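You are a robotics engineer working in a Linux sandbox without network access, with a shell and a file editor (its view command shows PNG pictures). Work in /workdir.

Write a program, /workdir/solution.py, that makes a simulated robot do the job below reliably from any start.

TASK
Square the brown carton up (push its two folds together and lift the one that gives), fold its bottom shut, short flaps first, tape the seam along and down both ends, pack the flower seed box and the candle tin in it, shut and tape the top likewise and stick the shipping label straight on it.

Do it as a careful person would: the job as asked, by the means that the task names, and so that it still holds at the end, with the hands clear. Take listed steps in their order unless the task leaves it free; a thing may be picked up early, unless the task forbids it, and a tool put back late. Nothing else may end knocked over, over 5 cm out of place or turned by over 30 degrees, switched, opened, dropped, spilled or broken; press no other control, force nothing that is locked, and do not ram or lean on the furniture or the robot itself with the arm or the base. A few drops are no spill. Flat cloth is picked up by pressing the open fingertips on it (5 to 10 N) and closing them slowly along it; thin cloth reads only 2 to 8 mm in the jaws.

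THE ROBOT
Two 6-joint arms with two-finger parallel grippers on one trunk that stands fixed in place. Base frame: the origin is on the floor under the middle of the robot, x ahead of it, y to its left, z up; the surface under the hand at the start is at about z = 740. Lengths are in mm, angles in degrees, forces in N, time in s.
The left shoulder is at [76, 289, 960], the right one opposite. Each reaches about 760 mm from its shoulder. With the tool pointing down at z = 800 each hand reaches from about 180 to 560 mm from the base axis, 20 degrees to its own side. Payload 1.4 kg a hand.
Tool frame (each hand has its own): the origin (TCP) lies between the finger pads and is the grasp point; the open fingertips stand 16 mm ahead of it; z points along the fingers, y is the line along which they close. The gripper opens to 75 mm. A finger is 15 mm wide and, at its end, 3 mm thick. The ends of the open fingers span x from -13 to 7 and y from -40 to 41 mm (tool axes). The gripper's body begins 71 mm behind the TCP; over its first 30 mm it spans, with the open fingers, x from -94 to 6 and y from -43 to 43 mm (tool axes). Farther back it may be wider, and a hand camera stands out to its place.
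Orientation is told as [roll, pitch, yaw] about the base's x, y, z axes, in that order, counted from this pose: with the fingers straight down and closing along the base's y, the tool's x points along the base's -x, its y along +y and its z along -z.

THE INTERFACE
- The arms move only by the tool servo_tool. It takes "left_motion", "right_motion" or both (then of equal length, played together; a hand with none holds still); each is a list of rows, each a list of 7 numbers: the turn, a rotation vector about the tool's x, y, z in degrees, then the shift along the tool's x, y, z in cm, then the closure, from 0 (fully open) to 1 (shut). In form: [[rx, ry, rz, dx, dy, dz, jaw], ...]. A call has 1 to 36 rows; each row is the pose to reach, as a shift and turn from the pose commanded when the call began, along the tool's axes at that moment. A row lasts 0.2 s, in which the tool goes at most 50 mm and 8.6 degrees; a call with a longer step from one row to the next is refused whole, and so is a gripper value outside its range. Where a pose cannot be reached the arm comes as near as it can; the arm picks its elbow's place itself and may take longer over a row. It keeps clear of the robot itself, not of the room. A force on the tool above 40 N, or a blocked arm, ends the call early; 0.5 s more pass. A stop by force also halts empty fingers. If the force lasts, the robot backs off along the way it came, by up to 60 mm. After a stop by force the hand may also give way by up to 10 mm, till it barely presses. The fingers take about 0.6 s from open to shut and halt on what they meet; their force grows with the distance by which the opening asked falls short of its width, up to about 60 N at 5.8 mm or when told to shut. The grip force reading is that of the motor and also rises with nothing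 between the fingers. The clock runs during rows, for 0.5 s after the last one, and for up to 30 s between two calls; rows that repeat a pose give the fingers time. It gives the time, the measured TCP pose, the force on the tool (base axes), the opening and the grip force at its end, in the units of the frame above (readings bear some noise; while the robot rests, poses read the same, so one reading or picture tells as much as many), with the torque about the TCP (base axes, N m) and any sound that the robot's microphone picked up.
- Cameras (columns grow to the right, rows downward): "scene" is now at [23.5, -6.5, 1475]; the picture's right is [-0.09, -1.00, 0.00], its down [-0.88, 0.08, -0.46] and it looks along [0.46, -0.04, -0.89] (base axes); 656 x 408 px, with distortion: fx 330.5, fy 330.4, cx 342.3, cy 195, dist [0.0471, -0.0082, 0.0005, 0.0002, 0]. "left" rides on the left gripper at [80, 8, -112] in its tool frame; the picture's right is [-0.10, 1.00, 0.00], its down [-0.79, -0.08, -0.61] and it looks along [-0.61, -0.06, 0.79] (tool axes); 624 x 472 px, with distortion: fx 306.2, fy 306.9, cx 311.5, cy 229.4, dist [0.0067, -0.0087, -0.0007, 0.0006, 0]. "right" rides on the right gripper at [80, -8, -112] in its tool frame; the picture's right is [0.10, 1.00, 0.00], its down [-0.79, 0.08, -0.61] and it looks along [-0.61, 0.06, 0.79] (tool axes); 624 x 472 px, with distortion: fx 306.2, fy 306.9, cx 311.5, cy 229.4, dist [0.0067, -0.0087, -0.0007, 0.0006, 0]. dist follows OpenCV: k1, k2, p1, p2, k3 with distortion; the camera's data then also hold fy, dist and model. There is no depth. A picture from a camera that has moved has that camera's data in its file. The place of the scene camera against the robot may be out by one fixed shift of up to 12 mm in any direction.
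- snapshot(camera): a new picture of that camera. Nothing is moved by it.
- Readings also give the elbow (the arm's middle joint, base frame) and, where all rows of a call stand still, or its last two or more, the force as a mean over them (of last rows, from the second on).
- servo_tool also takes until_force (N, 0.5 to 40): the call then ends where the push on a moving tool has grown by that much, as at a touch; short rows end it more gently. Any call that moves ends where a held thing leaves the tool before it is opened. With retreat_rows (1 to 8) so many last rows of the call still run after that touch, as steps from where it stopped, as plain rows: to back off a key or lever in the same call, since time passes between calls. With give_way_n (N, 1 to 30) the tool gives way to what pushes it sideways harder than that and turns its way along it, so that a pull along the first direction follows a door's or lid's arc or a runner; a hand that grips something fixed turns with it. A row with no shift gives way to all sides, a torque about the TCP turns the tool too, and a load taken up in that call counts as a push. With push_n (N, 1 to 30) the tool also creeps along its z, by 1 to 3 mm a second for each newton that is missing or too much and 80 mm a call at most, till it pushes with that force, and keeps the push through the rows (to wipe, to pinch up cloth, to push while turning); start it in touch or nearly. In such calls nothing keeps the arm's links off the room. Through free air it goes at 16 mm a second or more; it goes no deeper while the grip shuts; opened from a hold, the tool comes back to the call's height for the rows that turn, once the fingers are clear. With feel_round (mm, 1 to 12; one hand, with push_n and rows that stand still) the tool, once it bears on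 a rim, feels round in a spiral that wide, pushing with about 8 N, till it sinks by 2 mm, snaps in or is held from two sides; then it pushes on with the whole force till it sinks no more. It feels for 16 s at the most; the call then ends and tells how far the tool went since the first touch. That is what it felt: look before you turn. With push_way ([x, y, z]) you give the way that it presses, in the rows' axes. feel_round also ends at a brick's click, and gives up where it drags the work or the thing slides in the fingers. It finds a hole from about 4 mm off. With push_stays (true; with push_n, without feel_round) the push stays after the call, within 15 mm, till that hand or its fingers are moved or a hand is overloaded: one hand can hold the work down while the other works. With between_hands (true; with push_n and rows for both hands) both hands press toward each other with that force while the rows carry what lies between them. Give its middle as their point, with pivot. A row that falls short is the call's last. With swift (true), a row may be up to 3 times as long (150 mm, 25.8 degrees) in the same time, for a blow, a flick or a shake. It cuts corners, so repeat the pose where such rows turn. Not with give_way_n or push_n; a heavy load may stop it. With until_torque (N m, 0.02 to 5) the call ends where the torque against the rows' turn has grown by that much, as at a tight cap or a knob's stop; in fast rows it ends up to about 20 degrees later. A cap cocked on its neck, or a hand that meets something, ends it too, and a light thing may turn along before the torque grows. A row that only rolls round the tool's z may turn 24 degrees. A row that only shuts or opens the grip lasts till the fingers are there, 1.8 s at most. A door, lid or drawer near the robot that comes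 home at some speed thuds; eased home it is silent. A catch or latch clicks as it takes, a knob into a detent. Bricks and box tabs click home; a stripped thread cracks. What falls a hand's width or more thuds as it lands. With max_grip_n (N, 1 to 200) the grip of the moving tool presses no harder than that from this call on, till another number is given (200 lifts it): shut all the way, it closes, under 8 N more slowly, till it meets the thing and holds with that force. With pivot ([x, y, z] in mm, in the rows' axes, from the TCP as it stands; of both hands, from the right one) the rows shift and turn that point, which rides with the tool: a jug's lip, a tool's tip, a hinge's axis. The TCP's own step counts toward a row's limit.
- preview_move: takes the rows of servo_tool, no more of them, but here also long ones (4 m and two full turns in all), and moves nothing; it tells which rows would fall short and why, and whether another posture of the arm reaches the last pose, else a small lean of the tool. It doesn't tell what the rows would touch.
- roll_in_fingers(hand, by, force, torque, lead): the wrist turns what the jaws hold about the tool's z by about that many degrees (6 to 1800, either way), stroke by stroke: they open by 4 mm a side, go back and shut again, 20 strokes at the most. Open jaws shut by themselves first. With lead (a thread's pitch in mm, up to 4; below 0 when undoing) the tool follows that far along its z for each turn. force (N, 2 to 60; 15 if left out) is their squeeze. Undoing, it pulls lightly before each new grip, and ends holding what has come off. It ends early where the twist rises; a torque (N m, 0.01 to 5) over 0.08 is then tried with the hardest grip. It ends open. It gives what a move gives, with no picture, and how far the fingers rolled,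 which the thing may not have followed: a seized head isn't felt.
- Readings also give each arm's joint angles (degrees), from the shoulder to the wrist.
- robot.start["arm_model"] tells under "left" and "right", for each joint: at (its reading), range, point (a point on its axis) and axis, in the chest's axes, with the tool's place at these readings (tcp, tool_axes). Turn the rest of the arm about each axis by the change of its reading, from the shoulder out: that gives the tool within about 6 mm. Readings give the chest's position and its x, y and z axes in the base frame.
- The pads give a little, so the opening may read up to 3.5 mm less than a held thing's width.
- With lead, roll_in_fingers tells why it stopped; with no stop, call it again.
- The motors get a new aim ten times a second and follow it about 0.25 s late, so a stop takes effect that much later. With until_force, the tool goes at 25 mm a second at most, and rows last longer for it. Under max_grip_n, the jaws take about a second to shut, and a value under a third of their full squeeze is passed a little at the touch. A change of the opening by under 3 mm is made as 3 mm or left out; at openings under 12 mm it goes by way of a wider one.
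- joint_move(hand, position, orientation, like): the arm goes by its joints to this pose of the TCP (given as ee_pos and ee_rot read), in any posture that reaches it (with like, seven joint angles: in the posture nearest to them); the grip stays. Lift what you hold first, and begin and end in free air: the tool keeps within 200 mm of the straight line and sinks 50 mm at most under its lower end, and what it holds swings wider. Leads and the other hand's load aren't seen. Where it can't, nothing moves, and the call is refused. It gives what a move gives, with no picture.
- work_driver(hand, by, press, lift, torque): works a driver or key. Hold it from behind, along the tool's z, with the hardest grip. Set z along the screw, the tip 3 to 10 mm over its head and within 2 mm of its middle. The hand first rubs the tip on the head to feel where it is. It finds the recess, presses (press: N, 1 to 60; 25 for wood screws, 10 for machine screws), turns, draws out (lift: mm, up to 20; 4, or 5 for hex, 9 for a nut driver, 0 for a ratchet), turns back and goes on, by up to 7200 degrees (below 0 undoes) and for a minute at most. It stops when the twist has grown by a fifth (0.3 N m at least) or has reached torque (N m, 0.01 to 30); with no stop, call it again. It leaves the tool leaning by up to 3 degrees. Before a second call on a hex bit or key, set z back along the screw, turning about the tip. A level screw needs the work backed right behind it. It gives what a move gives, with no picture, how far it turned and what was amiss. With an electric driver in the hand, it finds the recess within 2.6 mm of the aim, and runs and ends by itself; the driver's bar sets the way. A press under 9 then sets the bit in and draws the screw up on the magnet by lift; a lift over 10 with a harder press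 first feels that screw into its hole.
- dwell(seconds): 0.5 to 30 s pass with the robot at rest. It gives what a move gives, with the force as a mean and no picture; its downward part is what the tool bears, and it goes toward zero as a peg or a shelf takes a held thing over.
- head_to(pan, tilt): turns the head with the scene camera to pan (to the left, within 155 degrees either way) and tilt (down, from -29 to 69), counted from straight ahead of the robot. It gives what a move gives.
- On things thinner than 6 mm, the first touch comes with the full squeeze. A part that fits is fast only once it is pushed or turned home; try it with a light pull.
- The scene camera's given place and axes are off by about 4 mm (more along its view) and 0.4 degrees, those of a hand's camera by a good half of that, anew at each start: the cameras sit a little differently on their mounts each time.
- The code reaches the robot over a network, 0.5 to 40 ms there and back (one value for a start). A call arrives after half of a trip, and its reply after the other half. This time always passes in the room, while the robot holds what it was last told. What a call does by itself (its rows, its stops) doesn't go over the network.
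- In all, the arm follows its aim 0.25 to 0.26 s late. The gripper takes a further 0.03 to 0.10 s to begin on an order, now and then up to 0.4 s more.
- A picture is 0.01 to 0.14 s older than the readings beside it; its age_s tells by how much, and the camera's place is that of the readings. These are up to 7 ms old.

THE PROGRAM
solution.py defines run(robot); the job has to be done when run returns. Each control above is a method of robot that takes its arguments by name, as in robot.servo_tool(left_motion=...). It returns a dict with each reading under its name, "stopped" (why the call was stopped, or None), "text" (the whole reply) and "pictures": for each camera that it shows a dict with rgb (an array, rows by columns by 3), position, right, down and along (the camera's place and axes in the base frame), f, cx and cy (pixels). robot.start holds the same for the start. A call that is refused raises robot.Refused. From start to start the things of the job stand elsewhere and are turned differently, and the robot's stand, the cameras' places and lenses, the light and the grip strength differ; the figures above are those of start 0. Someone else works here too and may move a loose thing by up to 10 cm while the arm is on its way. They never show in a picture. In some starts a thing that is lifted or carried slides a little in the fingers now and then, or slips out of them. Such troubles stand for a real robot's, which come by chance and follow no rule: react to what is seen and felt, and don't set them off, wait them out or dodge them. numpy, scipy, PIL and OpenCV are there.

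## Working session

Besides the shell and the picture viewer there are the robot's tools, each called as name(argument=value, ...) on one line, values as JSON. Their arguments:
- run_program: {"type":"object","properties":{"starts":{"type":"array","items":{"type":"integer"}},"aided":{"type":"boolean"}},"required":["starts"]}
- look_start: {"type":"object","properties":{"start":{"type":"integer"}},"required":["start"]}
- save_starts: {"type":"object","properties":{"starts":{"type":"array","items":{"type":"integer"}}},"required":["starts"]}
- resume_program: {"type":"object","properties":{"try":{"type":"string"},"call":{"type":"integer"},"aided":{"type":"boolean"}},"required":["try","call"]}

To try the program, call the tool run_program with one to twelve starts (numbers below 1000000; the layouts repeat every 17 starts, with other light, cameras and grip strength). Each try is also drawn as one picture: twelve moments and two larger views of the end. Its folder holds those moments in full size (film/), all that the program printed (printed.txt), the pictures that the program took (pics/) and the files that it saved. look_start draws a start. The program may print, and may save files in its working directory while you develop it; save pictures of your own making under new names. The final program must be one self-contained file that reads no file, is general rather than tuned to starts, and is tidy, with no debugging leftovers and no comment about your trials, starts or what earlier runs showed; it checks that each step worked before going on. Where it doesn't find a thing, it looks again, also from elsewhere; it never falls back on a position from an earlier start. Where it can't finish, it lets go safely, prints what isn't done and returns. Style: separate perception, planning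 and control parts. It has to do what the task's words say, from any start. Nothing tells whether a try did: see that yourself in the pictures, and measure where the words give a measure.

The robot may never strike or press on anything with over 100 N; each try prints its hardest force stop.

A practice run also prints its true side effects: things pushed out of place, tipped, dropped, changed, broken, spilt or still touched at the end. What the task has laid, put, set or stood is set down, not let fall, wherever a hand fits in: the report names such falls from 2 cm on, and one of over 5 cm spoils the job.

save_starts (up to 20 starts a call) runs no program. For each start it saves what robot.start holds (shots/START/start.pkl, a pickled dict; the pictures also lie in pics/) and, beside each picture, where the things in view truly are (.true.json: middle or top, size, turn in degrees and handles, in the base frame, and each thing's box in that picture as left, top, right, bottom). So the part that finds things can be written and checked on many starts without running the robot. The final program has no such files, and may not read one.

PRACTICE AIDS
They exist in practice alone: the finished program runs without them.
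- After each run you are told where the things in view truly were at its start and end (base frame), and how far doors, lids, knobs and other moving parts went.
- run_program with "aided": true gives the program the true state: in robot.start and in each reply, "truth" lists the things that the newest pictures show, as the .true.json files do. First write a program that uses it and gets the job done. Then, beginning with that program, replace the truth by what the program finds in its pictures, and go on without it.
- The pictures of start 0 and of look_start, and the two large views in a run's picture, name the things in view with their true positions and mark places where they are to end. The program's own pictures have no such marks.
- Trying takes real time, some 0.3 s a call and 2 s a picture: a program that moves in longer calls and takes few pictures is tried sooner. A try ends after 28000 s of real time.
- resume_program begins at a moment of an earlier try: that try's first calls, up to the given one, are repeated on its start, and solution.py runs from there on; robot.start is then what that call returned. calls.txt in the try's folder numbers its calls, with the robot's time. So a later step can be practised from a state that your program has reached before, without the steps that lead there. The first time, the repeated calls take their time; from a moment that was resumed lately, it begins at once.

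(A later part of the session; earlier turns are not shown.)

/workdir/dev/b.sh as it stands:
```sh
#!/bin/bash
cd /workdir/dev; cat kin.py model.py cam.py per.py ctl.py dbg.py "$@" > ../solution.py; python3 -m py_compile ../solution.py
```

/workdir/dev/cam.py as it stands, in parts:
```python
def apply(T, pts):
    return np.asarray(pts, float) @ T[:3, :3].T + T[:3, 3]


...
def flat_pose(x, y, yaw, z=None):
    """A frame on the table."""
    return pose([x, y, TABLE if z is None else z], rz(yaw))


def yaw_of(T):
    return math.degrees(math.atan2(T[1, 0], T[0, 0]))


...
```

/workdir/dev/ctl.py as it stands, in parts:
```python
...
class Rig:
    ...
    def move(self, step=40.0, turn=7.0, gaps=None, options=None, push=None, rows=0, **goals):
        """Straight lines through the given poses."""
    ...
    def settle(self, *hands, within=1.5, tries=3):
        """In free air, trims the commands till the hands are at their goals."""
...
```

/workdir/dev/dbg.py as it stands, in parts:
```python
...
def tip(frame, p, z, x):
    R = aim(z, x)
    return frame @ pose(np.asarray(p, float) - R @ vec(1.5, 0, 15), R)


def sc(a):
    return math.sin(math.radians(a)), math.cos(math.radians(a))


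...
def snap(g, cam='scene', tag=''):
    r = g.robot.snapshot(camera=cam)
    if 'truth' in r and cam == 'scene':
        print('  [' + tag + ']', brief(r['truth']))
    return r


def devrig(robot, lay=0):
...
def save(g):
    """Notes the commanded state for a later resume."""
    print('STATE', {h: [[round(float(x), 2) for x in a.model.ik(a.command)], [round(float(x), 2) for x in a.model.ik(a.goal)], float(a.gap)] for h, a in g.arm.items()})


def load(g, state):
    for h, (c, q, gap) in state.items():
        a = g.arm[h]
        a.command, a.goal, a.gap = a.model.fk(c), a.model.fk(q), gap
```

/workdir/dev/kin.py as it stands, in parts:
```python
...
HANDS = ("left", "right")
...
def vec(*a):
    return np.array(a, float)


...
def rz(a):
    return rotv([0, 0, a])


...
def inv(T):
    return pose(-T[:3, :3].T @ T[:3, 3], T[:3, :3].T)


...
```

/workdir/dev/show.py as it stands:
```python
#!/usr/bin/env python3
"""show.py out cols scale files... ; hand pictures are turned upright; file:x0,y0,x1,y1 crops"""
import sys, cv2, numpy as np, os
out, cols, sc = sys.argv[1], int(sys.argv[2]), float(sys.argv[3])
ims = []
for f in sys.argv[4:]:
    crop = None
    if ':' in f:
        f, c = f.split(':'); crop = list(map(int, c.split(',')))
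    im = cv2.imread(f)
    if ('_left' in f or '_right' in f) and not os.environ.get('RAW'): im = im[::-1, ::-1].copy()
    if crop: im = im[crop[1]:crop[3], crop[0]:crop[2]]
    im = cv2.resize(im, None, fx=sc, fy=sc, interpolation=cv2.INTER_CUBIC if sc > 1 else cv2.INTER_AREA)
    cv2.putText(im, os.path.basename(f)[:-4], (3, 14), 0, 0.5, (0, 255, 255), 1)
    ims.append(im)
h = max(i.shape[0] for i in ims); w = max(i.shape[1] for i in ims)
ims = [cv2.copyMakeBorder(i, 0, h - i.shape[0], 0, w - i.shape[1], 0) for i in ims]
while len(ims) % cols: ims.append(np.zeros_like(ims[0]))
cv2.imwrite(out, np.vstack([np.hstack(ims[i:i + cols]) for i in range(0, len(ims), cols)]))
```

run_program(starts=[15], aided=true)

```text
start 15: the program ran to its end; ended at 14 s after 16 calls; force stops 0; side effects: wo carton left is still touched; picture: runs/012_start15/film.png
truly, at the start (base frame, mm): brown carton middle [369.0, -47.0, 742.0], turned -66.0 degrees; flower seed box middle [374.0, 279.0, 760.0], turned -20.0 degrees; brown carton inside top [329.0, -65.0, 818.0], turned -66.0 degrees; candle tin middle [447.0, 159.0, 761.0], turned -176.0 degrees; shipping label middle [537.0, 191.0, 815.0], turned -100.0 degrees; brown carton left bottom flap middle [277.0, -50.0, 748.0], turned to 0.0 degrees (shut 90.0, open 0.0); brown carton front bottom flap middle [288.0, -84.0, 742.0], turned to 0.0 degrees (shut 90.0, open 0.0); brown carton left wall middle [355.0, -15.0, 748.0], turned to 2.0 degrees (shut 90.0, open 0.0); brown carton left top flap middle [432.0, 20.0, 748.0], turned to 0.0 degrees (shut 90.0, open 0.0); brown carton back bottom flap middle [350.0, -220.0, 751.0], turned to 0.0 degrees (shut 90.0, open 0.0); brown carton front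 top flap middle [450.0, -10.0, 742.0], turned to 0.0 degrees (shut 90.0, open 0.0); brown carton back wall middle [431.0, -183.0, 751.0], turned to 178.0 degrees (shut 90.0, open 0.0); brown carton back top flap middle [512.0, -147.0, 751.0], turned to 0.0 degrees (shut 90.0, open 0.0); spare tape roll middle [385.0, 405.0, 764.0], turned -90.0 degrees; label feeder middle [563.0, 186.0, 777.0], turned -100.0 degrees; spare printer roll middle [605.0, 375.0, 780.0], turned -90.0 degrees
truly, at the end (base frame, mm): brown carton middle [368.0, -46.0, 742.0], turned -66.0 degrees; flower seed box middle [374.0, 279.0, 760.0], turned -20.0 degrees; brown carton inside top [328.0, -64.0, 819.0], turned -66.0 degrees; candle tin middle [447.0, 159.0, 761.0], turned -176.0 degrees; shipping label middle [537.0, 191.0, 815.0], turned -100.0 degrees; brown carton right wall middle [443.0, -216.0, 744.0], turned to 2.0 degrees (shut 90.0, open 0.0); brown carton left wall middle [354.0, -14.0, 748.0], turned to 2.0 degrees (shut 90.0, open 0.0); brown carton back wall middle [429.0, -184.0, 751.0], turned to 178.0 degrees (shut 90.0, open 0.0); brown carton right bottom flap middle [365.0, -250.0, 744.0], turned to 0.1 degrees (shut 90.0, open 0.0); brown carton left top flap middle [432.0, 20.0, 748.0], turned to 0.0 degrees (shut 90.0, open 0.0); brown carton left bottom flap middle [277.0, -48.0, 748.0], turned to 0.0 degrees (shut 90.0, open 0.0); brown carton back top flap middle [510.0, -148.0, 751.0], turned to 0.1 degrees (shut 90.0, open 0.0); brown carton back bottom flap middle [347.0, -219.0, 751.0], turned to 0.1 degrees (shut 90.0, open 0.0); brown carton front top flap middle [450.0, -11.0, 742.0], turned to -0.0 degrees (shut 90.0, open 0.0); brown carton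 front bottom flap middle [287.0, -82.0, 742.0], turned to -0.0 degrees (shut 90.0, open 0.0); leaflet middle [709.0, -204.0, 873.0], turned -88.0 degrees
truly, parts that move: brown carton left bottom flap turns from 90 (shut) to 0 (open) degrees: 0 at the start, 0 to 0 on the way, 0 at the end; brown carton front bottom flap turns from 90 (shut) to 0 (open) degrees: 0 at the start, 0 to 0 on the way, -0 at the end; brown carton left wall turns from 90 (shut) to 0 (open) degrees: 2 at the start, 2 to 2 on the way, 2 at the end; brown carton left top flap turns from 90 (shut) to 0 (open) degrees: 0 at the start, 0 to 0 on the way, 0 at the end; brown carton back bottom flap turns from 90 (shut) to 0 (open) degrees: 0 at the start, 0 to 0.1 on the way, 0.1 at the end; brown carton front top flap turns from 90 (shut) to 0 (open) degrees: 0 at the start, 0 to 0 on the way, -0 at the end; brown carton back wall turns from 90 (shut) to 0 (open) degrees: 178 at the start, 178 to 178 on the way, 178 at the end; brown carton back top flap turns from 90 (shut) to 0 (open) degrees: 0 at the start, 0 to 0.1 on the way, 0.1 at the end
3 l [-115.3    1.     0.6] F[-4.1  1.3  4. ] r [259.3  -2.5  -0.2] F[ 3.1  2.4 -0.7]  [] Lw=2 carton [369, -45, 742] y-66 t0;
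8 l [-114.3    1.6    0.9] F[-8.   0.1  6.5] r [256.9  -2.6  14.9] F[ 5.4 -1.7  0.2]  [] Lw=2 carton [369, -45, 746] y-66 t2;
12 l [-113.     2.     1.4] F[-14.4   0.7   6.4] r [255.1  -2.   16.4] F[11.1 -0.1 -0.5]  [] Lw=2 carton [369, -45, 747] y-66 t3;
16 l [-112.     2.5    1.6] F[-16.4   0.2   5.2] r [253.5  -1.9  18.4] F[15.   0.3 -1.1]  [] Lw=2 carton [369, -45, 747] y-66 t3;
20 l [-111.     3.     2.1] F[-19.8   0.4   7.1] r [251.9  -2.2  19.9] F[19.1  1.   0. ]  [] Lw=2 carton [368, -45, 748] y-66 t3;
24 l [-109.9    3.4    2.6] F[-24.6  -0.9   4.2] r [250.4  -3.3  20.7] F[22.2 -0.9  0.9]  [] Lw=2 carton [368, -45, 748] y-66 t3;
STOP stopped in row 4 (left hand): the arm was blocked (hand on something outside); the commanded pose is now the measured one
28 l [-131.1   -2.7    0.7] F[-3.4 -2.2  0.8] r [258.1  -1.4  19.1] F[-0.5  0.  -0.3]  [] Lw=2 carton [368, -46, 742] y-66 t0;
```

```bash
cd /workdir
cat > dev/exp8.py <<'E'
def run(robot):
    g = devrig(robot, 15)
    C = flat_pose(370, -47, -65.6)
    U = C[:3, 0]; Z = vec(0, 0, 1)
    robot.head_to(pan=-14, tilt=58)
    def L(u, z, t=38): s, c = sc(t); return tip(C, (u, 0, z), (s, 0, -c), (0, -1, 0))
    def R(u, z, t=45): s, c = sc(t); return tip(C, (u, 0, z), rz(-20) @ (-s, 0, -c), (0, -1, 0))
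    def at(h): return apply(inv(C) @ g.arm[h].pose, vec(1.5, 0, 15))
    def angle():
        r = robot.snapshot(camera='scene')
        return [t['now'] for t in r['truth'] if 'left wall' in t['name']][0]
    g.move(left=[L(-130, 100), L(-130, 20)], right=[R(280, 100), R(280, 20)], gaps=dict(left=0, right=0))
    for tl, dz in ((38, 5), (55, 5), (55, 3.5), (55, 6.5), (55, 8), (30, 5)):
        g.move(left=L(-124, 1, tl), right=R(275, -1), step=5, push=dict(left=-4 * Z, right=-5 * Z))
        z0 = at('right')[2] + 0.7
        print(tl, dz, 'table', at('left'), g.left.force[2], at('right'), g.right.force[2], end=' ')
        z = z0 + dz
        g.move(right=R(272, z), step=3, push=dict(right=0 * Z))
        for u in (268, 265, 263):
            z -= 0.6 * (at('right')[2] - z0 - dz)
            g.move(left=L(-114, 1, tl), right=R(u, z), rows=2)
        print('dz', round(at('right')[2] - z0, 1), end=' ')
        g.move(left=L(-114, 1, tl), right=R(262, z), rows=3, push=dict(left=5 * U - 4 * Z, right=-5 * U))
        print('dz', round(at('right')[2] - z0, 1), 'u', at('left')[0].round(), at('right')[0].round(), end=' ')
        for H in (9, 12, 15, 18, 21, 24, 27):
            g.move(left=L(-114, 1, tl), right=R(262, z + 8), rows=3, push=dict(left=H * U - 4 * Z, right=-H * U))
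            a = angle()
            print(f'{H}:{a}', end=' ')
            if a > 4: break
        print()
        g.move(left=L(-114, 1, tl), right=R(262, z), rows=4, push=dict(left=-4 * Z, right=0 * U))
        g.move(left=L(-124, 3, tl), right=R(278, z), rows=3, push=dict(left=0 * Z))
        print('   released', angle())
E
dev/b.sh exp8.py
```

```text
(no output)
```

run_program(starts=[15], aided=true)

```text
start 15: the program ran to its end; ended at 109 s after 140 calls; force stops 1, the hardest at 40 N; side effects: wo carton left is still touched; picture: runs/013_start15/film.png
truly, at the start (base frame, mm): brown carton middle [369.0, -47.0, 742.0], turned -66.0 degrees; flower seed box middle [374.0, 279.0, 760.0], turned -20.0 degrees; brown carton inside top [329.0, -65.0, 818.0], turned -66.0 degrees; candle tin middle [447.0, 159.0, 761.0], turned -176.0 degrees; shipping label middle [537.0, 191.0, 815.0], turned -100.0 degrees; brown carton left bottom flap middle [277.0, -50.0, 748.0], turned to 0.0 degrees (shut 90.0, open 0.0); brown carton front bottom flap middle [288.0, -84.0, 742.0], turned to 0.0 degrees (shut 90.0, open 0.0); brown carton left wall middle [355.0, -15.0, 748.0], turned to 2.0 degrees (shut 90.0, open 0.0); brown carton left top flap middle [432.0, 20.0, 748.0], turned to 0.0 degrees (shut 90.0, open 0.0); brown carton back bottom flap middle [350.0, -220.0, 751.0], turned to 0.0 degrees (shut 90.0, open 0.0); brown carton front top flap middle [450.0, -10.0, 742.0], turned to 0.0 degrees (shut 90.0, open 0.0); brown carton back wall middle [431.0, -183.0, 751.0], turned to 178.0 degrees (shut 90.0, open 0.0); brown carton back top flap middle [512.0, -147.0, 751.0], turned to 0.0 degrees (shut 90.0, open 0.0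); spare tape roll middle [385.0, 405.0, 764.0], turned -90.0 degrees; label feeder middle [563.0, 186.0, 777.0], turned -100.0 degrees; spare printer roll middle [605.0, 375.0, 780.0], turned -90.0 degrees
truly, at the end (base frame, mm): brown carton middle [314.0, 27.0, 742.0], turned -68.0 degrees; flower seed box middle [374.0, 279.0, 760.0], turned -20.0 degrees; brown carton inside top [272.0, 11.0, 818.0], turned -68.0 degrees; candle tin middle [447.0, 159.0, 761.0], turned -176.0 degrees; shipping label middle [537.0, 191.0, 815.0], turned -100.0 degrees; brown carton left wall middle [301.0, 60.0, 748.0], turned to 2.0 degrees (shut 90.0, open 0.0); brown carton left top flap middle [380.0, 91.0, 748.0], turned to 0.0 degrees (shut 90.0, open 0.0); brown carton front top flap middle [396.0, 60.0, 742.0], turned to 0.0 degrees (shut 90.0, open 0.0); brown carton left bottom flap middle [222.0, 29.0, 748.0], turned to 0.0 degrees (shut 90.0, open 0.0); brown carton front bottom flap middle [231.0, -6.0, 742.0], turned to 0.0 degrees (shut 90.0, open 0.0); brown carton back wall middle [369.0, -112.0, 751.0], turned to 178.0 degrees (shut 90.0, open 0.0); brown carton back top flap middle [452.0, -79.0, 751.0], turned to 0.1 degrees (shut 90.0, open 0.0); brown carton right wall middle [382.0, -145.0, 744.0], turned to 2.0 degrees (shut 90.0, open 0.0); brown carton right top flap middle [461.0, -113.0, 744.0], turned to 0.0 degrees (shut 90.0, open 0.0); brown carton back bottom flap middle [286.0, -145.0, 751.0], turned to 0.1 degrees (shut 90.0, open 0.0); green tape gun middle [460.0, -531.0, 769.0], turned -11.0 degrees
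truly, parts that move: brown carton left bottom flap turns from 90 (shut) to 0 (open) degrees: 0 at the start, 0 to 0 on the way, 0 at the end; brown carton front bottom flap turns from 90 (shut) to 0 (open) degrees: 0 at the start, 0 to 0 on the way, 0 at the end; brown carton left wall turns from 90 (shut) to 0 (open) degrees: 2 at the start, 2 to 2 on the way, 2 at the end; brown carton left top flap turns from 90 (shut) to 0 (open) degrees: 0 at the start, 0 to 0 on the way, 0 at the end; brown carton back bottom flap turns from 90 (shut) to 0 (open) degrees: 0 at the start, 0 to 0.1 on the way, 0.1 at the end; brown carton front top flap turns from 90 (shut) to 0 (open) degrees: 0 at the start, 0 to 0 on the way, 0 at the end; brown carton back wall turns from 90 (shut) to 0 (open) degrees: 178 at the start, 178 to 178 on the way, 178 at the end; brown carton back top flap turns from 90 (shut) to 0 (open) degrees: 0 at the start, 0 to 0.1 on the way, 0.1 at the end
UNREACHABLE right [-11.9  66.5  39.9  90.9  51.5 -39.6]
38 5 table [-132.7   -2.8    0.4] 11.8 [279.7  -1.6  -4.6] 7.0 dz 4.5 dz 13.0 u -126.0 246.0 STOP stopped in row 2 (left hand): the force on the tool passed its limit at 40 N (the readings are from after the stop); the commanded pose is now the measured one
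9:2.0 12:2.0 15:2.0 18:2.0 21:2.0 24:2.0 27:2.0 
   released 2.0
55 5 table [-122.     2.8    8.4] 7.7 [279.2   0.5  -4.4] 5.4 dz 4.3 dz 8.6 u -111.0 253.0 9:2.0 12:2.0 15:2.0 18:2.0 21:2.0 24:2.0 27:2.0 
   released 2.0
55 3.5 table [-123.7    1.5    8.8] 6.6 [279.3  -0.6  -4.9] 7.9 dz 2.8 dz 8.4 u -110.0 247.0 9:2.0 12:2.0 15:2.0 18:2.0 21:2.0 24:2.0 27:2.0 
   released 2.0
55 6.5 table [-122.8    0.2   10.5] 11.5 [280.8   2.   -4.6] 7.2 dz 5.6 dz 15.7 u -105.0 238.0 9:2.0 12:2.0 15:2.0 18:2.0 21:2.0 24:2.0 27:2.0 
   released 2.0
55 8 table [-120.2    1.5   10.5] 8.4 [279.4   0.6  -4.4] 8.3 dz 7.9 dz 16.6 u -107.0 237.0 9:2.0 12:2.0 15:2.0 18:2.0 21:2.0 24:2.0 27:2.0 
   released 2.0
30 5 table [-119.7    2.2    9.7] 9.3 [278.6  -0.4  -4.8] 4.0 dz 5.0 dz 14.0 u -99.0 237.0 9:2.0 12:2.0 15:2.0 18:2.0 21:2.0 24:2.0 27:2.0 
   released 2.0
```

```bash
cd /workdir; cat > dev/exp8.py <<'E'
def run(robot):
    g = devrig(robot, 15)
    C = flat_pose(370, -47, -65.6)
    Z = vec(0, 0, 1)
    robot.head_to(pan=-14, tilt=58)
    def L(u, z, t=45): s, c = sc(t); return tip(C, (u, 0, z), (s, 0, -c), (0, -1, 0))
    def R(u, z, t=45): s, c = sc(t); return tip(C, (u, 0, z), rz(-24) @ (-s, 0, -c), rz(-8) @ (0, -1, 0))
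    def at(h): return apply(inv(C) @ g.arm[h].pose, vec(1.5, 0, 15))
    def truth():
        r = robot.snapshot(camera='scene')['truth']
        c = [t for t in r if t['name'] == 'brown carton'][0]
        return [t['now'] for t in r if 'left wall' in t['name']][0], flat_pose(*c['centre'][:2], c['yaw'])
    g.move(left=[L(-130, 100), L(-130, 20)], right=[R(280, 100), R(280, 20)], gaps=dict(left=0, right=0))
    for tl, gap in ((45, 7), (45, 4), (45, 10), (55, 7), (35, 7)):
        U = C[:3, 0]
        zr = -3 + gap * 0.35
        g.move(left=L(-120, 10, tl), right=R(272, 12), step=5, rows=4, gaps=dict(right=gap)); g.settle(*HANDS)
        g.move(left=L(-120, 1, tl), right=R(272, zr), step=3, push=dict(left=-1 * Z, right=-1 * Z))
        print(tl, gap, g.right.width, 'table', at('left'), g.left.force[2], at('right'), g.right.force[2], end=' ')
        g.move(left=L(-113, 1, tl), right=R(264, zr), rows=6, push=dict(left=6 * U - 2 * Z, right=-6 * U - 2 * Z))
        print('touch', at('left'), at('right'))
        for H in (9, 12, 15, 18, 21, 24, 27):
            if g.move(left=L(-113, 1, tl), right=R(264, zr + 9), rows=3, push=dict(left=H * U - 3 * Z, right=-H * U)): break
            a = truth()[0]
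            print(f'{H}:{a}', end=' ')
            if a > 4: break
        print(at('left'), at('right'))
        g.move(left=L(-113, 1, tl), right=R(264, zr + 3), rows=4, push=dict(left=0 * Z, right=0 * U))
        g.move(left=L(-124, 10, tl), right=R(278, zr + 3), rows=3)
        a, C = truth()
        print('   released', a, C[:2, 3], yaw_of(C))
E
dev/b.sh exp8.py
```

```text
(no output)
```

run_program(starts=[15], aided=true)

```text
start 15: the program ran to its end; ended at 65 s after 70 calls; force stops 0; side effects: none; picture: runs/014_start15/film.png
truly, at the start (base frame, mm): brown carton middle [369.0, -47.0, 742.0], turned -66.0 degrees; flower seed box middle [374.0, 279.0, 760.0], turned -20.0 degrees; brown carton inside top [329.0, -65.0, 818.0], turned -66.0 degrees; candle tin middle [447.0, 159.0, 761.0], turned -176.0 degrees; shipping label middle [537.0, 191.0, 815.0], turned -100.0 degrees; brown carton left bottom flap middle [277.0, -50.0, 748.0], turned to 0.0 degrees (shut 90.0, open 0.0); brown carton front bottom flap middle [288.0, -84.0, 742.0], turned to 0.0 degrees (shut 90.0, open 0.0); brown carton left wall middle [355.0, -15.0, 748.0], turned to 2.0 degrees (shut 90.0, open 0.0); brown carton left top flap middle [432.0, 20.0, 748.0], turned to 0.0 degrees (shut 90.0, open 0.0); brown carton back bottom flap middle [350.0, -220.0, 751.0], turned to 0.0 degrees (shut 90.0, open 0.0); brown carton front top flap middle [450.0, -10.0, 742.0], turned to 0.0 degrees (shut 90.0, open 0.0); brown carton back wall middle [431.0, -183.0, 751.0], turned to 178.0 degrees (shut 90.0, open 0.0); brown carton back top flap middle [512.0, -147.0, 751.0], turned to 0.0 degrees (shut 90.0, open 0.0); spare tape roll middle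 [385.0, 405.0, 764.0], turned -90.0 degrees; label feeder middle [563.0, 186.0, 777.0], turned -100.0 degrees; spare printer roll middle [605.0, 375.0, 780.0], turned -90.0 degrees
truly, at the end (base frame, mm): brown carton middle [373.0, -52.0, 742.0], turned -66.0 degrees; flower seed box middle [374.0, 279.0, 760.0], turned -20.0 degrees; brown carton inside top [333.0, -70.0, 818.0], turned -66.0 degrees; candle tin middle [447.0, 159.0, 761.0], turned -176.0 degrees; shipping label middle [537.0, 191.0, 815.0], turned -100.0 degrees; brown carton left wall middle [359.0, -20.0, 748.0], turned to 2.0 degrees (shut 90.0, open 0.0); brown carton right wall middle [448.0, -222.0, 744.0], turned to 2.0 degrees (shut 90.0, open 0.0); brown carton left bottom flap middle [281.0, -54.0, 748.0], turned to 0.0 degrees (shut 90.0, open 0.0); brown carton right bottom flap middle [370.0, -256.0, 744.0], turned to -0.0 degrees (shut 90.0, open 0.0); brown carton left top flap middle [437.0, 14.0, 748.0], turned to 0.0 degrees (shut 90.0, open 0.0); brown carton back wall middle [434.0, -189.0, 751.0], turned to 178.0 degrees (shut 90.0, open 0.0); brown carton front bottom flap middle [292.0, -88.0, 742.0], turned to 0.0 degrees (shut 90.0, open 0.0); brown carton back top flap middle [515.0, -153.0, 751.0], turned to 0.0 degrees (shut 90.0, open 0.0); brown carton back bottom flap middle [353.0, -225.0, 751.0], turned to 0.0 degrees (shut 90.0, open 0.0); brown carton front top flap middle [455.0, -16.0, 742.0], turned to 0.0 degrees (shut 90.0, open 0.0); green tape gun middle [460.0, -531.0, 769.0], turned -11.0 degrees
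truly, parts that move: brown carton left bottom flap turns from 90 (shut) to 0 (open) degrees: 0 at the start, 0 to 0 on the way, 0 at the end; brown carton front bottom flap turns from 90 (shut) to 0 (open) degrees: 0 at the start, 0 to 0 on the way, 0 at the end; brown carton left wall turns from 90 (shut) to 0 (open) degrees: 2 at the start, 2 to 4.7 on the way, 2 at the end; brown carton left top flap turns from 90 (shut) to 0 (open) degrees: 0 at the start, 0 to 0 on the way, 0 at the end; brown carton back bottom flap turns from 90 (shut) to 0 (open) degrees: 0 at the start, 0 to 0 on the way, 0 at the end; brown carton front top flap turns from 90 (shut) to 0 (open) degrees: 0 at the start, 0 to 0 on the way, 0 at the end; brown carton back wall turns from 90 (shut) to 0 (open) degrees: 178 at the start, 175.3 to 178 on the way, 178 at the end; brown carton back top flap turns from 90 (shut) to 0 (open) degrees: 0 at the start, 0 to 0 on the way, 0 at the end
45 7 5.9 table [-119.3    1.5    1.2] 4.0 [269.5  -3.5  -1.1] 3.5 touch [-111.7    2.5    3.2] [264.2  -3.8  -0.2]
9:2.7 12:3.1 15:3.8 18:4.3 [-109.6    3.3    4.2] [259.7  -3.    8.8]
   released 2.0 [370. -48.] -66.0
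45 4 4.0 table [-120.1   -1.3    1.4] 1.7 [274.2   2.6  -1.6] 2.1 touch [-110.9    3.6    3.1] [264.6   0.7  -0.7]
9:2.0 12:4.3 [-109.8    4.     3.7] [262.   -0.    6.3]
   released 2.0 [372. -50.] -66.0
45 10 9.9 table [-123.8   -4.6    1.5] 3.5 [271.1  -1.5   0.3] 3.8 touch [-113.6    0.8    3.2] [263.4  -1.4   1.2]
9:2.4 12:3.1 15:4.7 [-112.     1.4    3.7] [260.2  -1.1   9.9]
   released 2.0 [372. -50.] -66.0
55 7 7.3 table [-120.1    0.8    2. ] 0.7 [274.6   2.   -0.4] 4.0 touch [-111.5    3.6    2.8] [264.8   0.4   0.7]
9:3.0 12:3.2 15:4.4 [-110.6    3.9    3.2] [261.4   0.5   9.1]
   released 2.0 [372. -51.] -66.0
35 7 7.3 table [-120.1    1.5    1. ] 2.6 [270.4  -1.3  -0.5] 2.0 touch [-110.7    3.7    3.1] [265.3  -0.8   0.6]
9:4.4 [-110.1    3.9    3.5] [263.5  -1.3   7.8]
   released 2.0 [373. -52.] -66.0
```

```bash
cd /workdir
cat > dev/exp9.py <<'E'
def run(robot):
    g = devrig(robot, 15)
    C = flat_pose(370, -47, -65.6)
    Z = vec(0, 0, 1); U = C[:3, 0]
    robot.head_to(pan=-14, tilt=58)
    def L(u, z, t=45): s, c = sc(t); return tip(C, (u, 0, z), (s, 0, -c), (0, -1, 0))
    def R(u, z, t=45): s, c = sc(t); return tip(C, (u, 0, z), rz(-24) @ (-s, 0, -c), rz(-8) @ (0, -1, 0))
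    def arc(a, r=150, out=4, t=45): s, c = sc(a); return R(110 + r * c + out * s, 3.5 + r * s - out * c, t)
    def tips(tag):
        print(tag, *[f"{h[0]} {apply(inv(C) @ g.arm[h].pose, vec(1.5, 0, 15))} F{g.arm[h].force @ C[:3,:3]}" for h in HANDS], end='')
        snap(g)
    g.move(left=[L(-130, 100), L(-120, 10)], right=[R(280, 100), R(272, 12)], gaps=dict(left=0, right=7)); g.settle(*HANDS)
    g.move(left=L(-120, 1), right=R(272, -1), step=3, push=dict(left=-1 * Z, right=-1 * Z))
    g.move(left=L(-113, 1), right=R(264, -1), rows=6, push=dict(left=6 * U - 2 * Z, right=-6 * U - 2 * Z))
    g.move(left=L(-113, 1), right=R(264, 10), rows=4, push=dict(left=15 * U - 3 * Z, right=-15 * U)); tips('15')
    for a, H in ((12, 12), (25, 6), (45, 3), (70, 1), (90, 0)):
        g.move(left=L(-113, 1), right=arc(a, 150 if a < 50 else 140, 5), step=10, push=dict(left=H * U - 4 * Z, right=-H * U)); tips(f'a{a}')
    g.move(left=L(-113, 1, 58), rows=4)
    g.move(right=arc(80, 135, 6), rows=3); tips('free')
    g.move(right=arc(65, 135, 6), rows=3); tips('free')
    robot.dwell(seconds=2); tips('later')
    g.move(right=[arc(90, 135, 5), arc(110, 135, 5)], step=10); tips('110')
    g.move(right=arc(95, 135, 6), rows=3); tips('free')
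    g.move(right=arc(80, 135, 6), rows=3); tips('free')
    g.move(right=arc(65, 135, 6), rows=3); tips('free')
    robot.dwell(seconds=5); tips('later')
    save(g)
E
dev/b.sh exp9.py
```

```text
(no output)
```

run_program(starts=[15], aided=true)

```text
start 15: the program ran to its end; ended at 35 s after 33 calls; force stops 0; side effects: wo carton is still touched; wo carton right is still touched; wo carton back is still touched; wo carton left is still touched; picture: runs/015_start15/film.png
truly, at the start (base frame, mm): brown carton middle [369.0, -47.0, 742.0], turned -66.0 degrees; flower seed box middle [374.0, 279.0, 760.0], turned -20.0 degrees; brown carton inside top [329.0, -65.0, 818.0], turned -66.0 degrees; candle tin middle [447.0, 159.0, 761.0], turned -176.0 degrees; shipping label middle [537.0, 191.0, 815.0], turned -100.0 degrees; brown carton left bottom flap middle [277.0, -50.0, 748.0], turned to 0.0 degrees (shut 90.0, open 0.0); brown carton front bottom flap middle [288.0, -84.0, 742.0], turned to 0.0 degrees (shut 90.0, open 0.0); brown carton left wall middle [355.0, -15.0, 748.0], turned to 2.0 degrees (shut 90.0, open 0.0); brown carton left top flap middle [432.0, 20.0, 748.0], turned to 0.0 degrees (shut 90.0, open 0.0); brown carton back bottom flap middle [350.0, -220.0, 751.0], turned to 0.0 degrees (shut 90.0, open 0.0); brown carton front top flap middle [450.0, -10.0, 742.0], turned to 0.0 degrees (shut 90.0, open 0.0); brown carton back wall middle [431.0, -183.0, 751.0], turned to 178.0 degrees (shut 90.0, open 0.0); brown carton back top flap middle [512.0, -147.0, 751.0], turned to 0.0 degrees (shut 90.0, open 0.0); spare tape roll middle [385.0, 405.0, 764.0], turned -90.0 degrees; label feeder middle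 [563.0, 186.0, 777.0], turned -100.0 degrees; spare printer roll middle [605.0, 375.0, 780.0], turned -90.0 degrees
truly, at the end (base frame, mm): brown carton middle [370.0, -47.0, 742.0], turned -66.0 degrees; flower seed box middle [374.0, 279.0, 760.0], turned -20.0 degrees; brown carton inside top [329.0, -65.0, 819.0], turned -66.0 degrees; candle tin middle [447.0, 159.0, 761.0], turned -176.0 degrees; shipping label middle [537.0, 191.0, 815.0], turned -100.0 degrees; brown carton left wall middle [336.0, 30.0, 815.0], turned to 69.2 degrees (shut 90.0, open 0.0); brown carton right wall middle [425.0, -174.0, 813.0], turned to 69.2 degrees (shut 90.0, open 0.0); brown carton left top flap middle [413.0, 64.0, 815.0], turned to 0.0 degrees (shut 90.0, open 0.0); brown carton left bottom flap middle [258.0, -4.0, 815.0], turned to 0.0 degrees (shut 90.0, open 0.0); brown carton right bottom flap middle [347.0, -208.0, 813.0], turned to -0.0 degrees (shut 90.0, open 0.0); brown carton right top flap middle [503.0, -140.0, 813.0], turned to -0.0 degrees (shut 90.0, open 0.0); brown carton back wall middle [391.0, -96.0, 886.0], turned to 110.8 degrees (shut 90.0, open 0.0); brown carton front top flap middle [451.0, -12.0, 742.0], turned to 0.0 degrees (shut 90.0, open 0.0); brown carton back bottom flap middle [310.0, -132.0, 886.0], turned to 0.0 degrees (shut 90.0, open 0.0); brown carton front bottom flap middle [288.0, -83.0, 742.0], turned to 0.2 degrees (shut 90.0, open 0.0); brown carton back top flap middle [473.0, -61.0, 886.0], turned to 0.0 degrees (shut 90.0, open 0.0)
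truly, parts that move: brown carton left bottom flap turns from 90 (shut) to 0 (open) degrees: 0 at the start, 0 to 0 on the way, 0 at the end; brown carton front bottom flap turns from 90 (shut) to 0 (open) degrees: 0 at the start, 0 to 0.2 on the way, 0.2 at the end; brown carton left wall turns from 90 (shut) to 0 (open) degrees: 2 at the start, 2 to 111 on the way, 69.2 at the end; brown carton left top flap turns from 90 (shut) to 0 (open) degrees: 0 at the start, 0 to 0 on the way, 0 at the end; brown carton back bottom flap turns from 90 (shut) to 0 (open) degrees: 0 at the start, 0 to 0 on the way, 0 at the end; brown carton front top flap turns from 90 (shut) to 0 (open) degrees: 0 at the start, 0 to 0 on the way, 0 at the end; brown carton back wall turns from 90 (shut) to 0 (open) degrees: 178 at the start, 69 to 178 on the way, 110.8 at the end; brown carton back top flap turns from 90 (shut) to 0 (open) degrees: 0 at the start, 0 to 0 on the way, 0 at the end
15 l [-110.7    4.5    3.9] F[-16.6  -0.    3.4] r [260.6  -0.7  10.7] F[15.8  1.  -0.6]  [] Lw=5 carton [370, -47, 742] y-66 t0;
a12 l [-111.2    4.3    3.6] F[-14.2   0.3   6.1] r [258.6  -1.3  30. ] F[14.2  0.3 -0.6]  [] Lw=13 carton [370, -48, 742] y-66 t0;
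a25 l [-111.9    3.7    2.6] F[-7.6  0.4  4.6] r [250.4  -3.   60.3] F[8.6 0.4 1.1]  [] Lw=26 carton [370, -48, 742] y-67 t0;
a45 l [-112.7    3.5    1.1] F[-7.5  0.9  6.7] r [220.4  -1.1 104.6] F[6.3 2.5 2.1]  [] Lw=47 carton [370, -48, 742] y-66 t0;
a70 l [-113.1    3.6    0.6] F[-5.4  1.   8.7] r [167.3   1.7 137.9] F[3.6 0.6 2.3]  [] Lw=72 carton [370, -48, 742] y-66 t0;
a90 l [-113.3    3.5    0.5] F[-2.6  0.3  5.9] r [117.1   3.6 147.2] F[2.1 0.3 0. ]  [] Lw=92 carton [370, -48, 743] y-66 t1;
free l [-113.8    3.     1.4] F[0.4 1.3 4. ] r [141.3   2.2 144.5] F[ 0.2 -2.9  2.4]  [] Lw=82 carton [370, -48, 742] y-66 t0;
free l [-113.8    3.     1.4] F[-0.4  1.2  5. ] r [175.2   1.5 134.1] F[ 1.  -2.7  3. ]  [] Lw=68 carton [370, -48, 742] y-66 t0;
later l [-113.8    3.     1.4] F[-0.4  1.2  5. ] r [175.2   1.5 134.1] F[ 1.  -2.7  3. ]  [] Lw=68 carton [370, -47, 742] y-66 t0;
110 l [-113.8    3.     1.4] F[1.4 0.8 3.8] r [ 67.3   4.6 138.6] F[1.5 2.7 3.2]  [] Lw=111 carton [370, -48, 743] y-66 t1;
free l [-113.8    3.     1.4] F[ 0.5 -0.3  3.7] r [101.9   3.2 145.7] F[-0.5 -0.6  1.3]  [] Lw=98 carton [370, -48, 743] y-66 t1;
free l [-113.8    3.     1.4] F[ 1.  -0.   4.5] r [136.6   1.9 144.9] F[-0.3 -0.7  2. ]  [] Lw=84 carton [370, -48, 742] y-66 t0;
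free l [-113.8    3.     1.4] F[0.3 0.5 4.2] r [172.4   1.  135. ] F[ 0.5 -2.4  2.9]  [] Lw=69 carton [370, -48, 742] y-66 t0;
later l [-113.8    3.     1.4] F[0.3 0.5 4.2] r [172.4   1.  135. ] F[ 0.5 -2.4  2.9]  [] Lw=69 carton [370, -47, 742] y-66 t0;
STATE {'left': [[20.58, 48.67, 150.14, -62.45, 55.82, 62.38], [19.48, 47.49, 149.41, -64.86, 52.32, 61.14], 0.0], 'right': [[-1.63, 41.37, 81.49, 61.21, 48.86, -17.37], [-3.43, 41.57, 82.09, 60.16, 45.13, -16.87], 7.0]}
```

```bash
cd /workdir; tail -3 runs/015_start15/calls.txt | cut -c1-150; cat > dev/exp9b.py <<'E'
def run(robot):
    g = devrig(robot, 15)
    load(g, {'left': [[20.58, 48.67, 150.14, -62.45, 55.82, 62.38], [19.48, 47.49, 149.41, -64.86, 52.32, 61.14], 0.0], 'right': [[-1.63, 41.37, 81.49, 61.21, 48.86, -17.37], [-3.43, 41.57, 82.09, 60.16, 45.13, -16.87], 7.0]})
    C = flat_pose(370, -47, -65.6)
    Z = vec(0, 0, 1); U = C[:3, 0]
    def L(u, z, t=45): s, c = sc(t); return tip(C, (u, 0, z), (s, 0, -c), (0, -1, 0))
    def R(u, z, t=45): s, c = sc(t); return tip(C, (u, 0, z), rz(-24) @ (-s, 0, -c), rz(-8) @ (0, -1, 0))
    def arc(a, r=150, out=4, t=45): s, c = sc(a); return R(110 + r * c + out * s, 3.5 + r * s - out * c, t)
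    def tips(tag):
        print(tag, *[f"{h[0]} {apply(inv(C) @ g.arm[h].pose, vec(1.5, 0, 15))} F{g.arm[h].force @ C[:3,:3]}" for h in HANDS], end='')
        snap(g)
    snap(g, 'right')
    for a in (55, 45, 35):
        g.move(right=arc(a, 135, 10), rows=3); tips('free')
    snap(g, 'right')
    g.move(right=R(275, 100), rows=3); tips('away')
    robot.dwell(seconds=5); tips('later')
    save(g)
E
dev/b.sh exp9b.py
```

```text
31 29.7 s snapshot
32 35.3 s dwell
33 35.3 s snapshot
```

resume_program(try="015_start15", call=33, aided=true)

```text
start 15: the program ran to its end; ended at 46 s after 12 calls; force stops 0; side effects: wo carton is still touched; picture: runs/016_start15/film.png
truly, at the start (base frame, mm): brown carton middle [369.0, -47.0, 742.0], turned -66.0 degrees; flower seed box middle [374.0, 279.0, 760.0], turned -20.0 degrees; brown carton inside top [329.0, -65.0, 818.0], turned -66.0 degrees; candle tin middle [447.0, 159.0, 761.0], turned -176.0 degrees; shipping label middle [537.0, 191.0, 815.0], turned -100.0 degrees; brown carton left bottom flap middle [277.0, -50.0, 748.0], turned to 0.0 degrees (shut 90.0, open 0.0); brown carton front bottom flap middle [288.0, -84.0, 742.0], turned to 0.0 degrees (shut 90.0, open 0.0); brown carton left wall middle [355.0, -15.0, 748.0], turned to 2.0 degrees (shut 90.0, open 0.0); brown carton left top flap middle [432.0, 20.0, 748.0], turned to 0.0 degrees (shut 90.0, open 0.0); brown carton back bottom flap middle [350.0, -220.0, 751.0], turned to 0.0 degrees (shut 90.0, open 0.0); brown carton front top flap middle [450.0, -10.0, 742.0], turned to 0.0 degrees (shut 90.0, open 0.0); brown carton back wall middle [431.0, -183.0, 751.0], turned to 178.0 degrees (shut 90.0,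 open 0.0); brown carton back top flap middle [512.0, -147.0, 751.0], turned to 0.0 degrees (shut 90.0, open 0.0); spare tape roll middle [385.0, 405.0, 764.0], turned -90.0 degrees; label feeder middle [563.0, 186.0, 777.0], turned -100.0 degrees; spare printer roll middle [605.0, 375.0, 780.0], turned -90.0 degrees
truly, at the end (base frame, mm): brown carton middle [369.0, -48.0, 742.0], turned -65.0 degrees; flower seed box middle [374.0, 279.0, 760.0], turned -20.0 degrees; brown carton inside top [328.0, -67.0, 818.0], turned -65.0 degrees; candle tin middle [447.0, 159.0, 761.0], turned -176.0 degrees; shipping label middle [537.0, 191.0, 815.0], turned -100.0 degrees; brown carton left wall middle [348.0, -3.0, 788.0], turned to 34.6 degrees (shut 90.0, open 0.0); brown carton left top flap middle [425.0, 33.0, 788.0], turned to 0.0 degrees (shut 90.0, open 0.0); brown carton left bottom flap middle [271.0, -39.0, 788.0], turned to 0.0 degrees (shut 90.0, open 0.0); brown carton right wall middle [441.0, -205.0, 785.0], turned to 34.6 degrees (shut 90.0, open 0.0); brown carton front top flap middle [450.0, -11.0, 742.0], turned to 0.0 degrees (shut 90.0, open 0.0); brown carton right bottom flap middle [364.0, -240.0, 785.0], turned to -0.0 degrees (shut 90.0, open 0.0); brown carton front bottom flap middle [288.0, -85.0, 742.0], turned to 0.2 degrees (shut 90.0, open 0.0); brown carton right top flap middle [519.0, -169.0, 785.0], turned to -0.0 degrees (shut 90.0, open 0.0); brown carton back wall middle [421.0, -160.0, 831.0], turned to 145.4 degrees (shut 90.0, open 0.0); brown carton back bottom flap middle [340.0, -197.0, 831.0], turned to 0.0 degrees (shut 90.0, open 0.0); brown carton back top flap middle [501.0, -123.0, 831.0], turned to 0.0 degrees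 (shut 90.0, open 0.0)
truly, parts that move: brown carton left bottom flap turns from 90 (shut) to 0 (open) degrees: 0 at the start, 0 to 0 on the way, 0 at the end; brown carton front bottom flap turns from 90 (shut) to 0 (open) degrees: 0 at the start, 0 to 0.2 on the way, 0.2 at the end; brown carton left wall turns from 90 (shut) to 0 (open) degrees: 2 at the start, 2 to 111 on the way, 34.6 at the end; brown carton left top flap turns from 90 (shut) to 0 (open) degrees: 0 at the start, 0 to 0 on the way, 0 at the end; brown carton back bottom flap turns from 90 (shut) to 0 (open) degrees: 0 at the start, 0 to 0 on the way, 0 at the end; brown carton front top flap turns from 90 (shut) to 0 (open) degrees: 0 at the start, 0 to 0 on the way, 0 at the end; brown carton back wall turns from 90 (shut) to 0 (open) degrees: 178 at the start, 69 to 178 on the way, 145.4 at the end; brown carton back top flap turns from 90 (shut) to 0 (open) degrees: 0 at the start, 0 to 0 on the way, 0 at the end
free l [-114.     3.     1.5] F[0.2 1.3 5.1] r [200.1   1.  119.9] F[ 0.3 -2.2  4.7]  [] Lw=57 carton [370, -47, 742] y-66 t0;
free l [-114.     3.     1.5] F[-1.4  1.7  4.6] r [221.    1.8 102.7] F[ 2.1 -2.1  5.4]  [] Lw=46 carton [369, -48, 742] y-65 t0;
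free l [-114.     3.     1.5] F[-0.5  1.   5.3] r [239.8   1.7  80.3] F[ 2.2 -2.6  3.9]  [] Lw=35 carton [369, -48, 742] y-65 t0;
away l [-114.     2.9    1.5] F[-1.6  1.1  5.7] r [275.7  -0.  101.2] F[-2.7 -2.6 -0.1]  [] Lw=35 carton [369, -48, 742] y-65 t0;
later l [-114.     2.9    1.5] F[-1.6  1.1  5.7] r [275.7  -0.  101.2] F[-2.7 -2.6 -0.1]  [] Lw=35 carton [369, -48, 742] y-65 t0;
STATE {'left': [[20.58, 48.67, 150.14, -62.45, 55.82, 62.38], [19.48, 47.49, 149.41, -64.86, 52.32, 61.14], 0.0], 'right': [[-12.43, 61.61, 50.13, 82.69, 50.88, -32.23], [-14.23, 61.81, 50.73, 81.64, 46.83, -31.73], 7.0]}
```

```bash
cd /workdir
cat runs/015_start15/calls.txt | tr '\n' ';'; python3 dev/show.py tmp/a.png 2 1.0 runs/016_start15/pics/*_right.png | true; ls runs/016_start15/pics | head -30
```

```text
1 1.3 s head_to;2 4.2 s servo_tool;3 5.8 s servo_tool;4 7.5 s servo_tool;5 8.9 s servo_tool;6 8.9 s snapshot;7 10.1 s servo_tool;8 10.1 s snapshot;9 11.7 s servo_tool;10 11.7 s snapshot;11 13.5 s servo_tool;12 13.5 s snapshot;13 15.4 s servo_tool;14 15.5 s snapshot;15 17.0 s servo_tool;16 17.1 s snapshot;17 18.4 s servo_tool;18 19.6 s servo_tool;19 19.6 s snapshot;20 20.8 s servo_tool;21 20.8 s snapshot;22 23.3 s dwell;23 23.4 s snapshot;24 26.1 s servo_tool;25 26.2 s snapshot;26 27.3 s servo_tool;27 27.4 s snapshot;28 28.5 s servo_tool;29 28.6 s snapshot;30 29.7 s servo_tool;31 29.7 s snapshot;32 35.3 s dwell;33 35.3 s snapshot;040_scene.json
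040_scene.png
041_right.json
041_right.png
043_scene.json
043_scene.png
045_scene.json
045_scene.png
047_scene.json
047_scene.png
048_right.json
048_right.png
050_scene.json
050_scene.png
053_scene.json
053_scene.png
```

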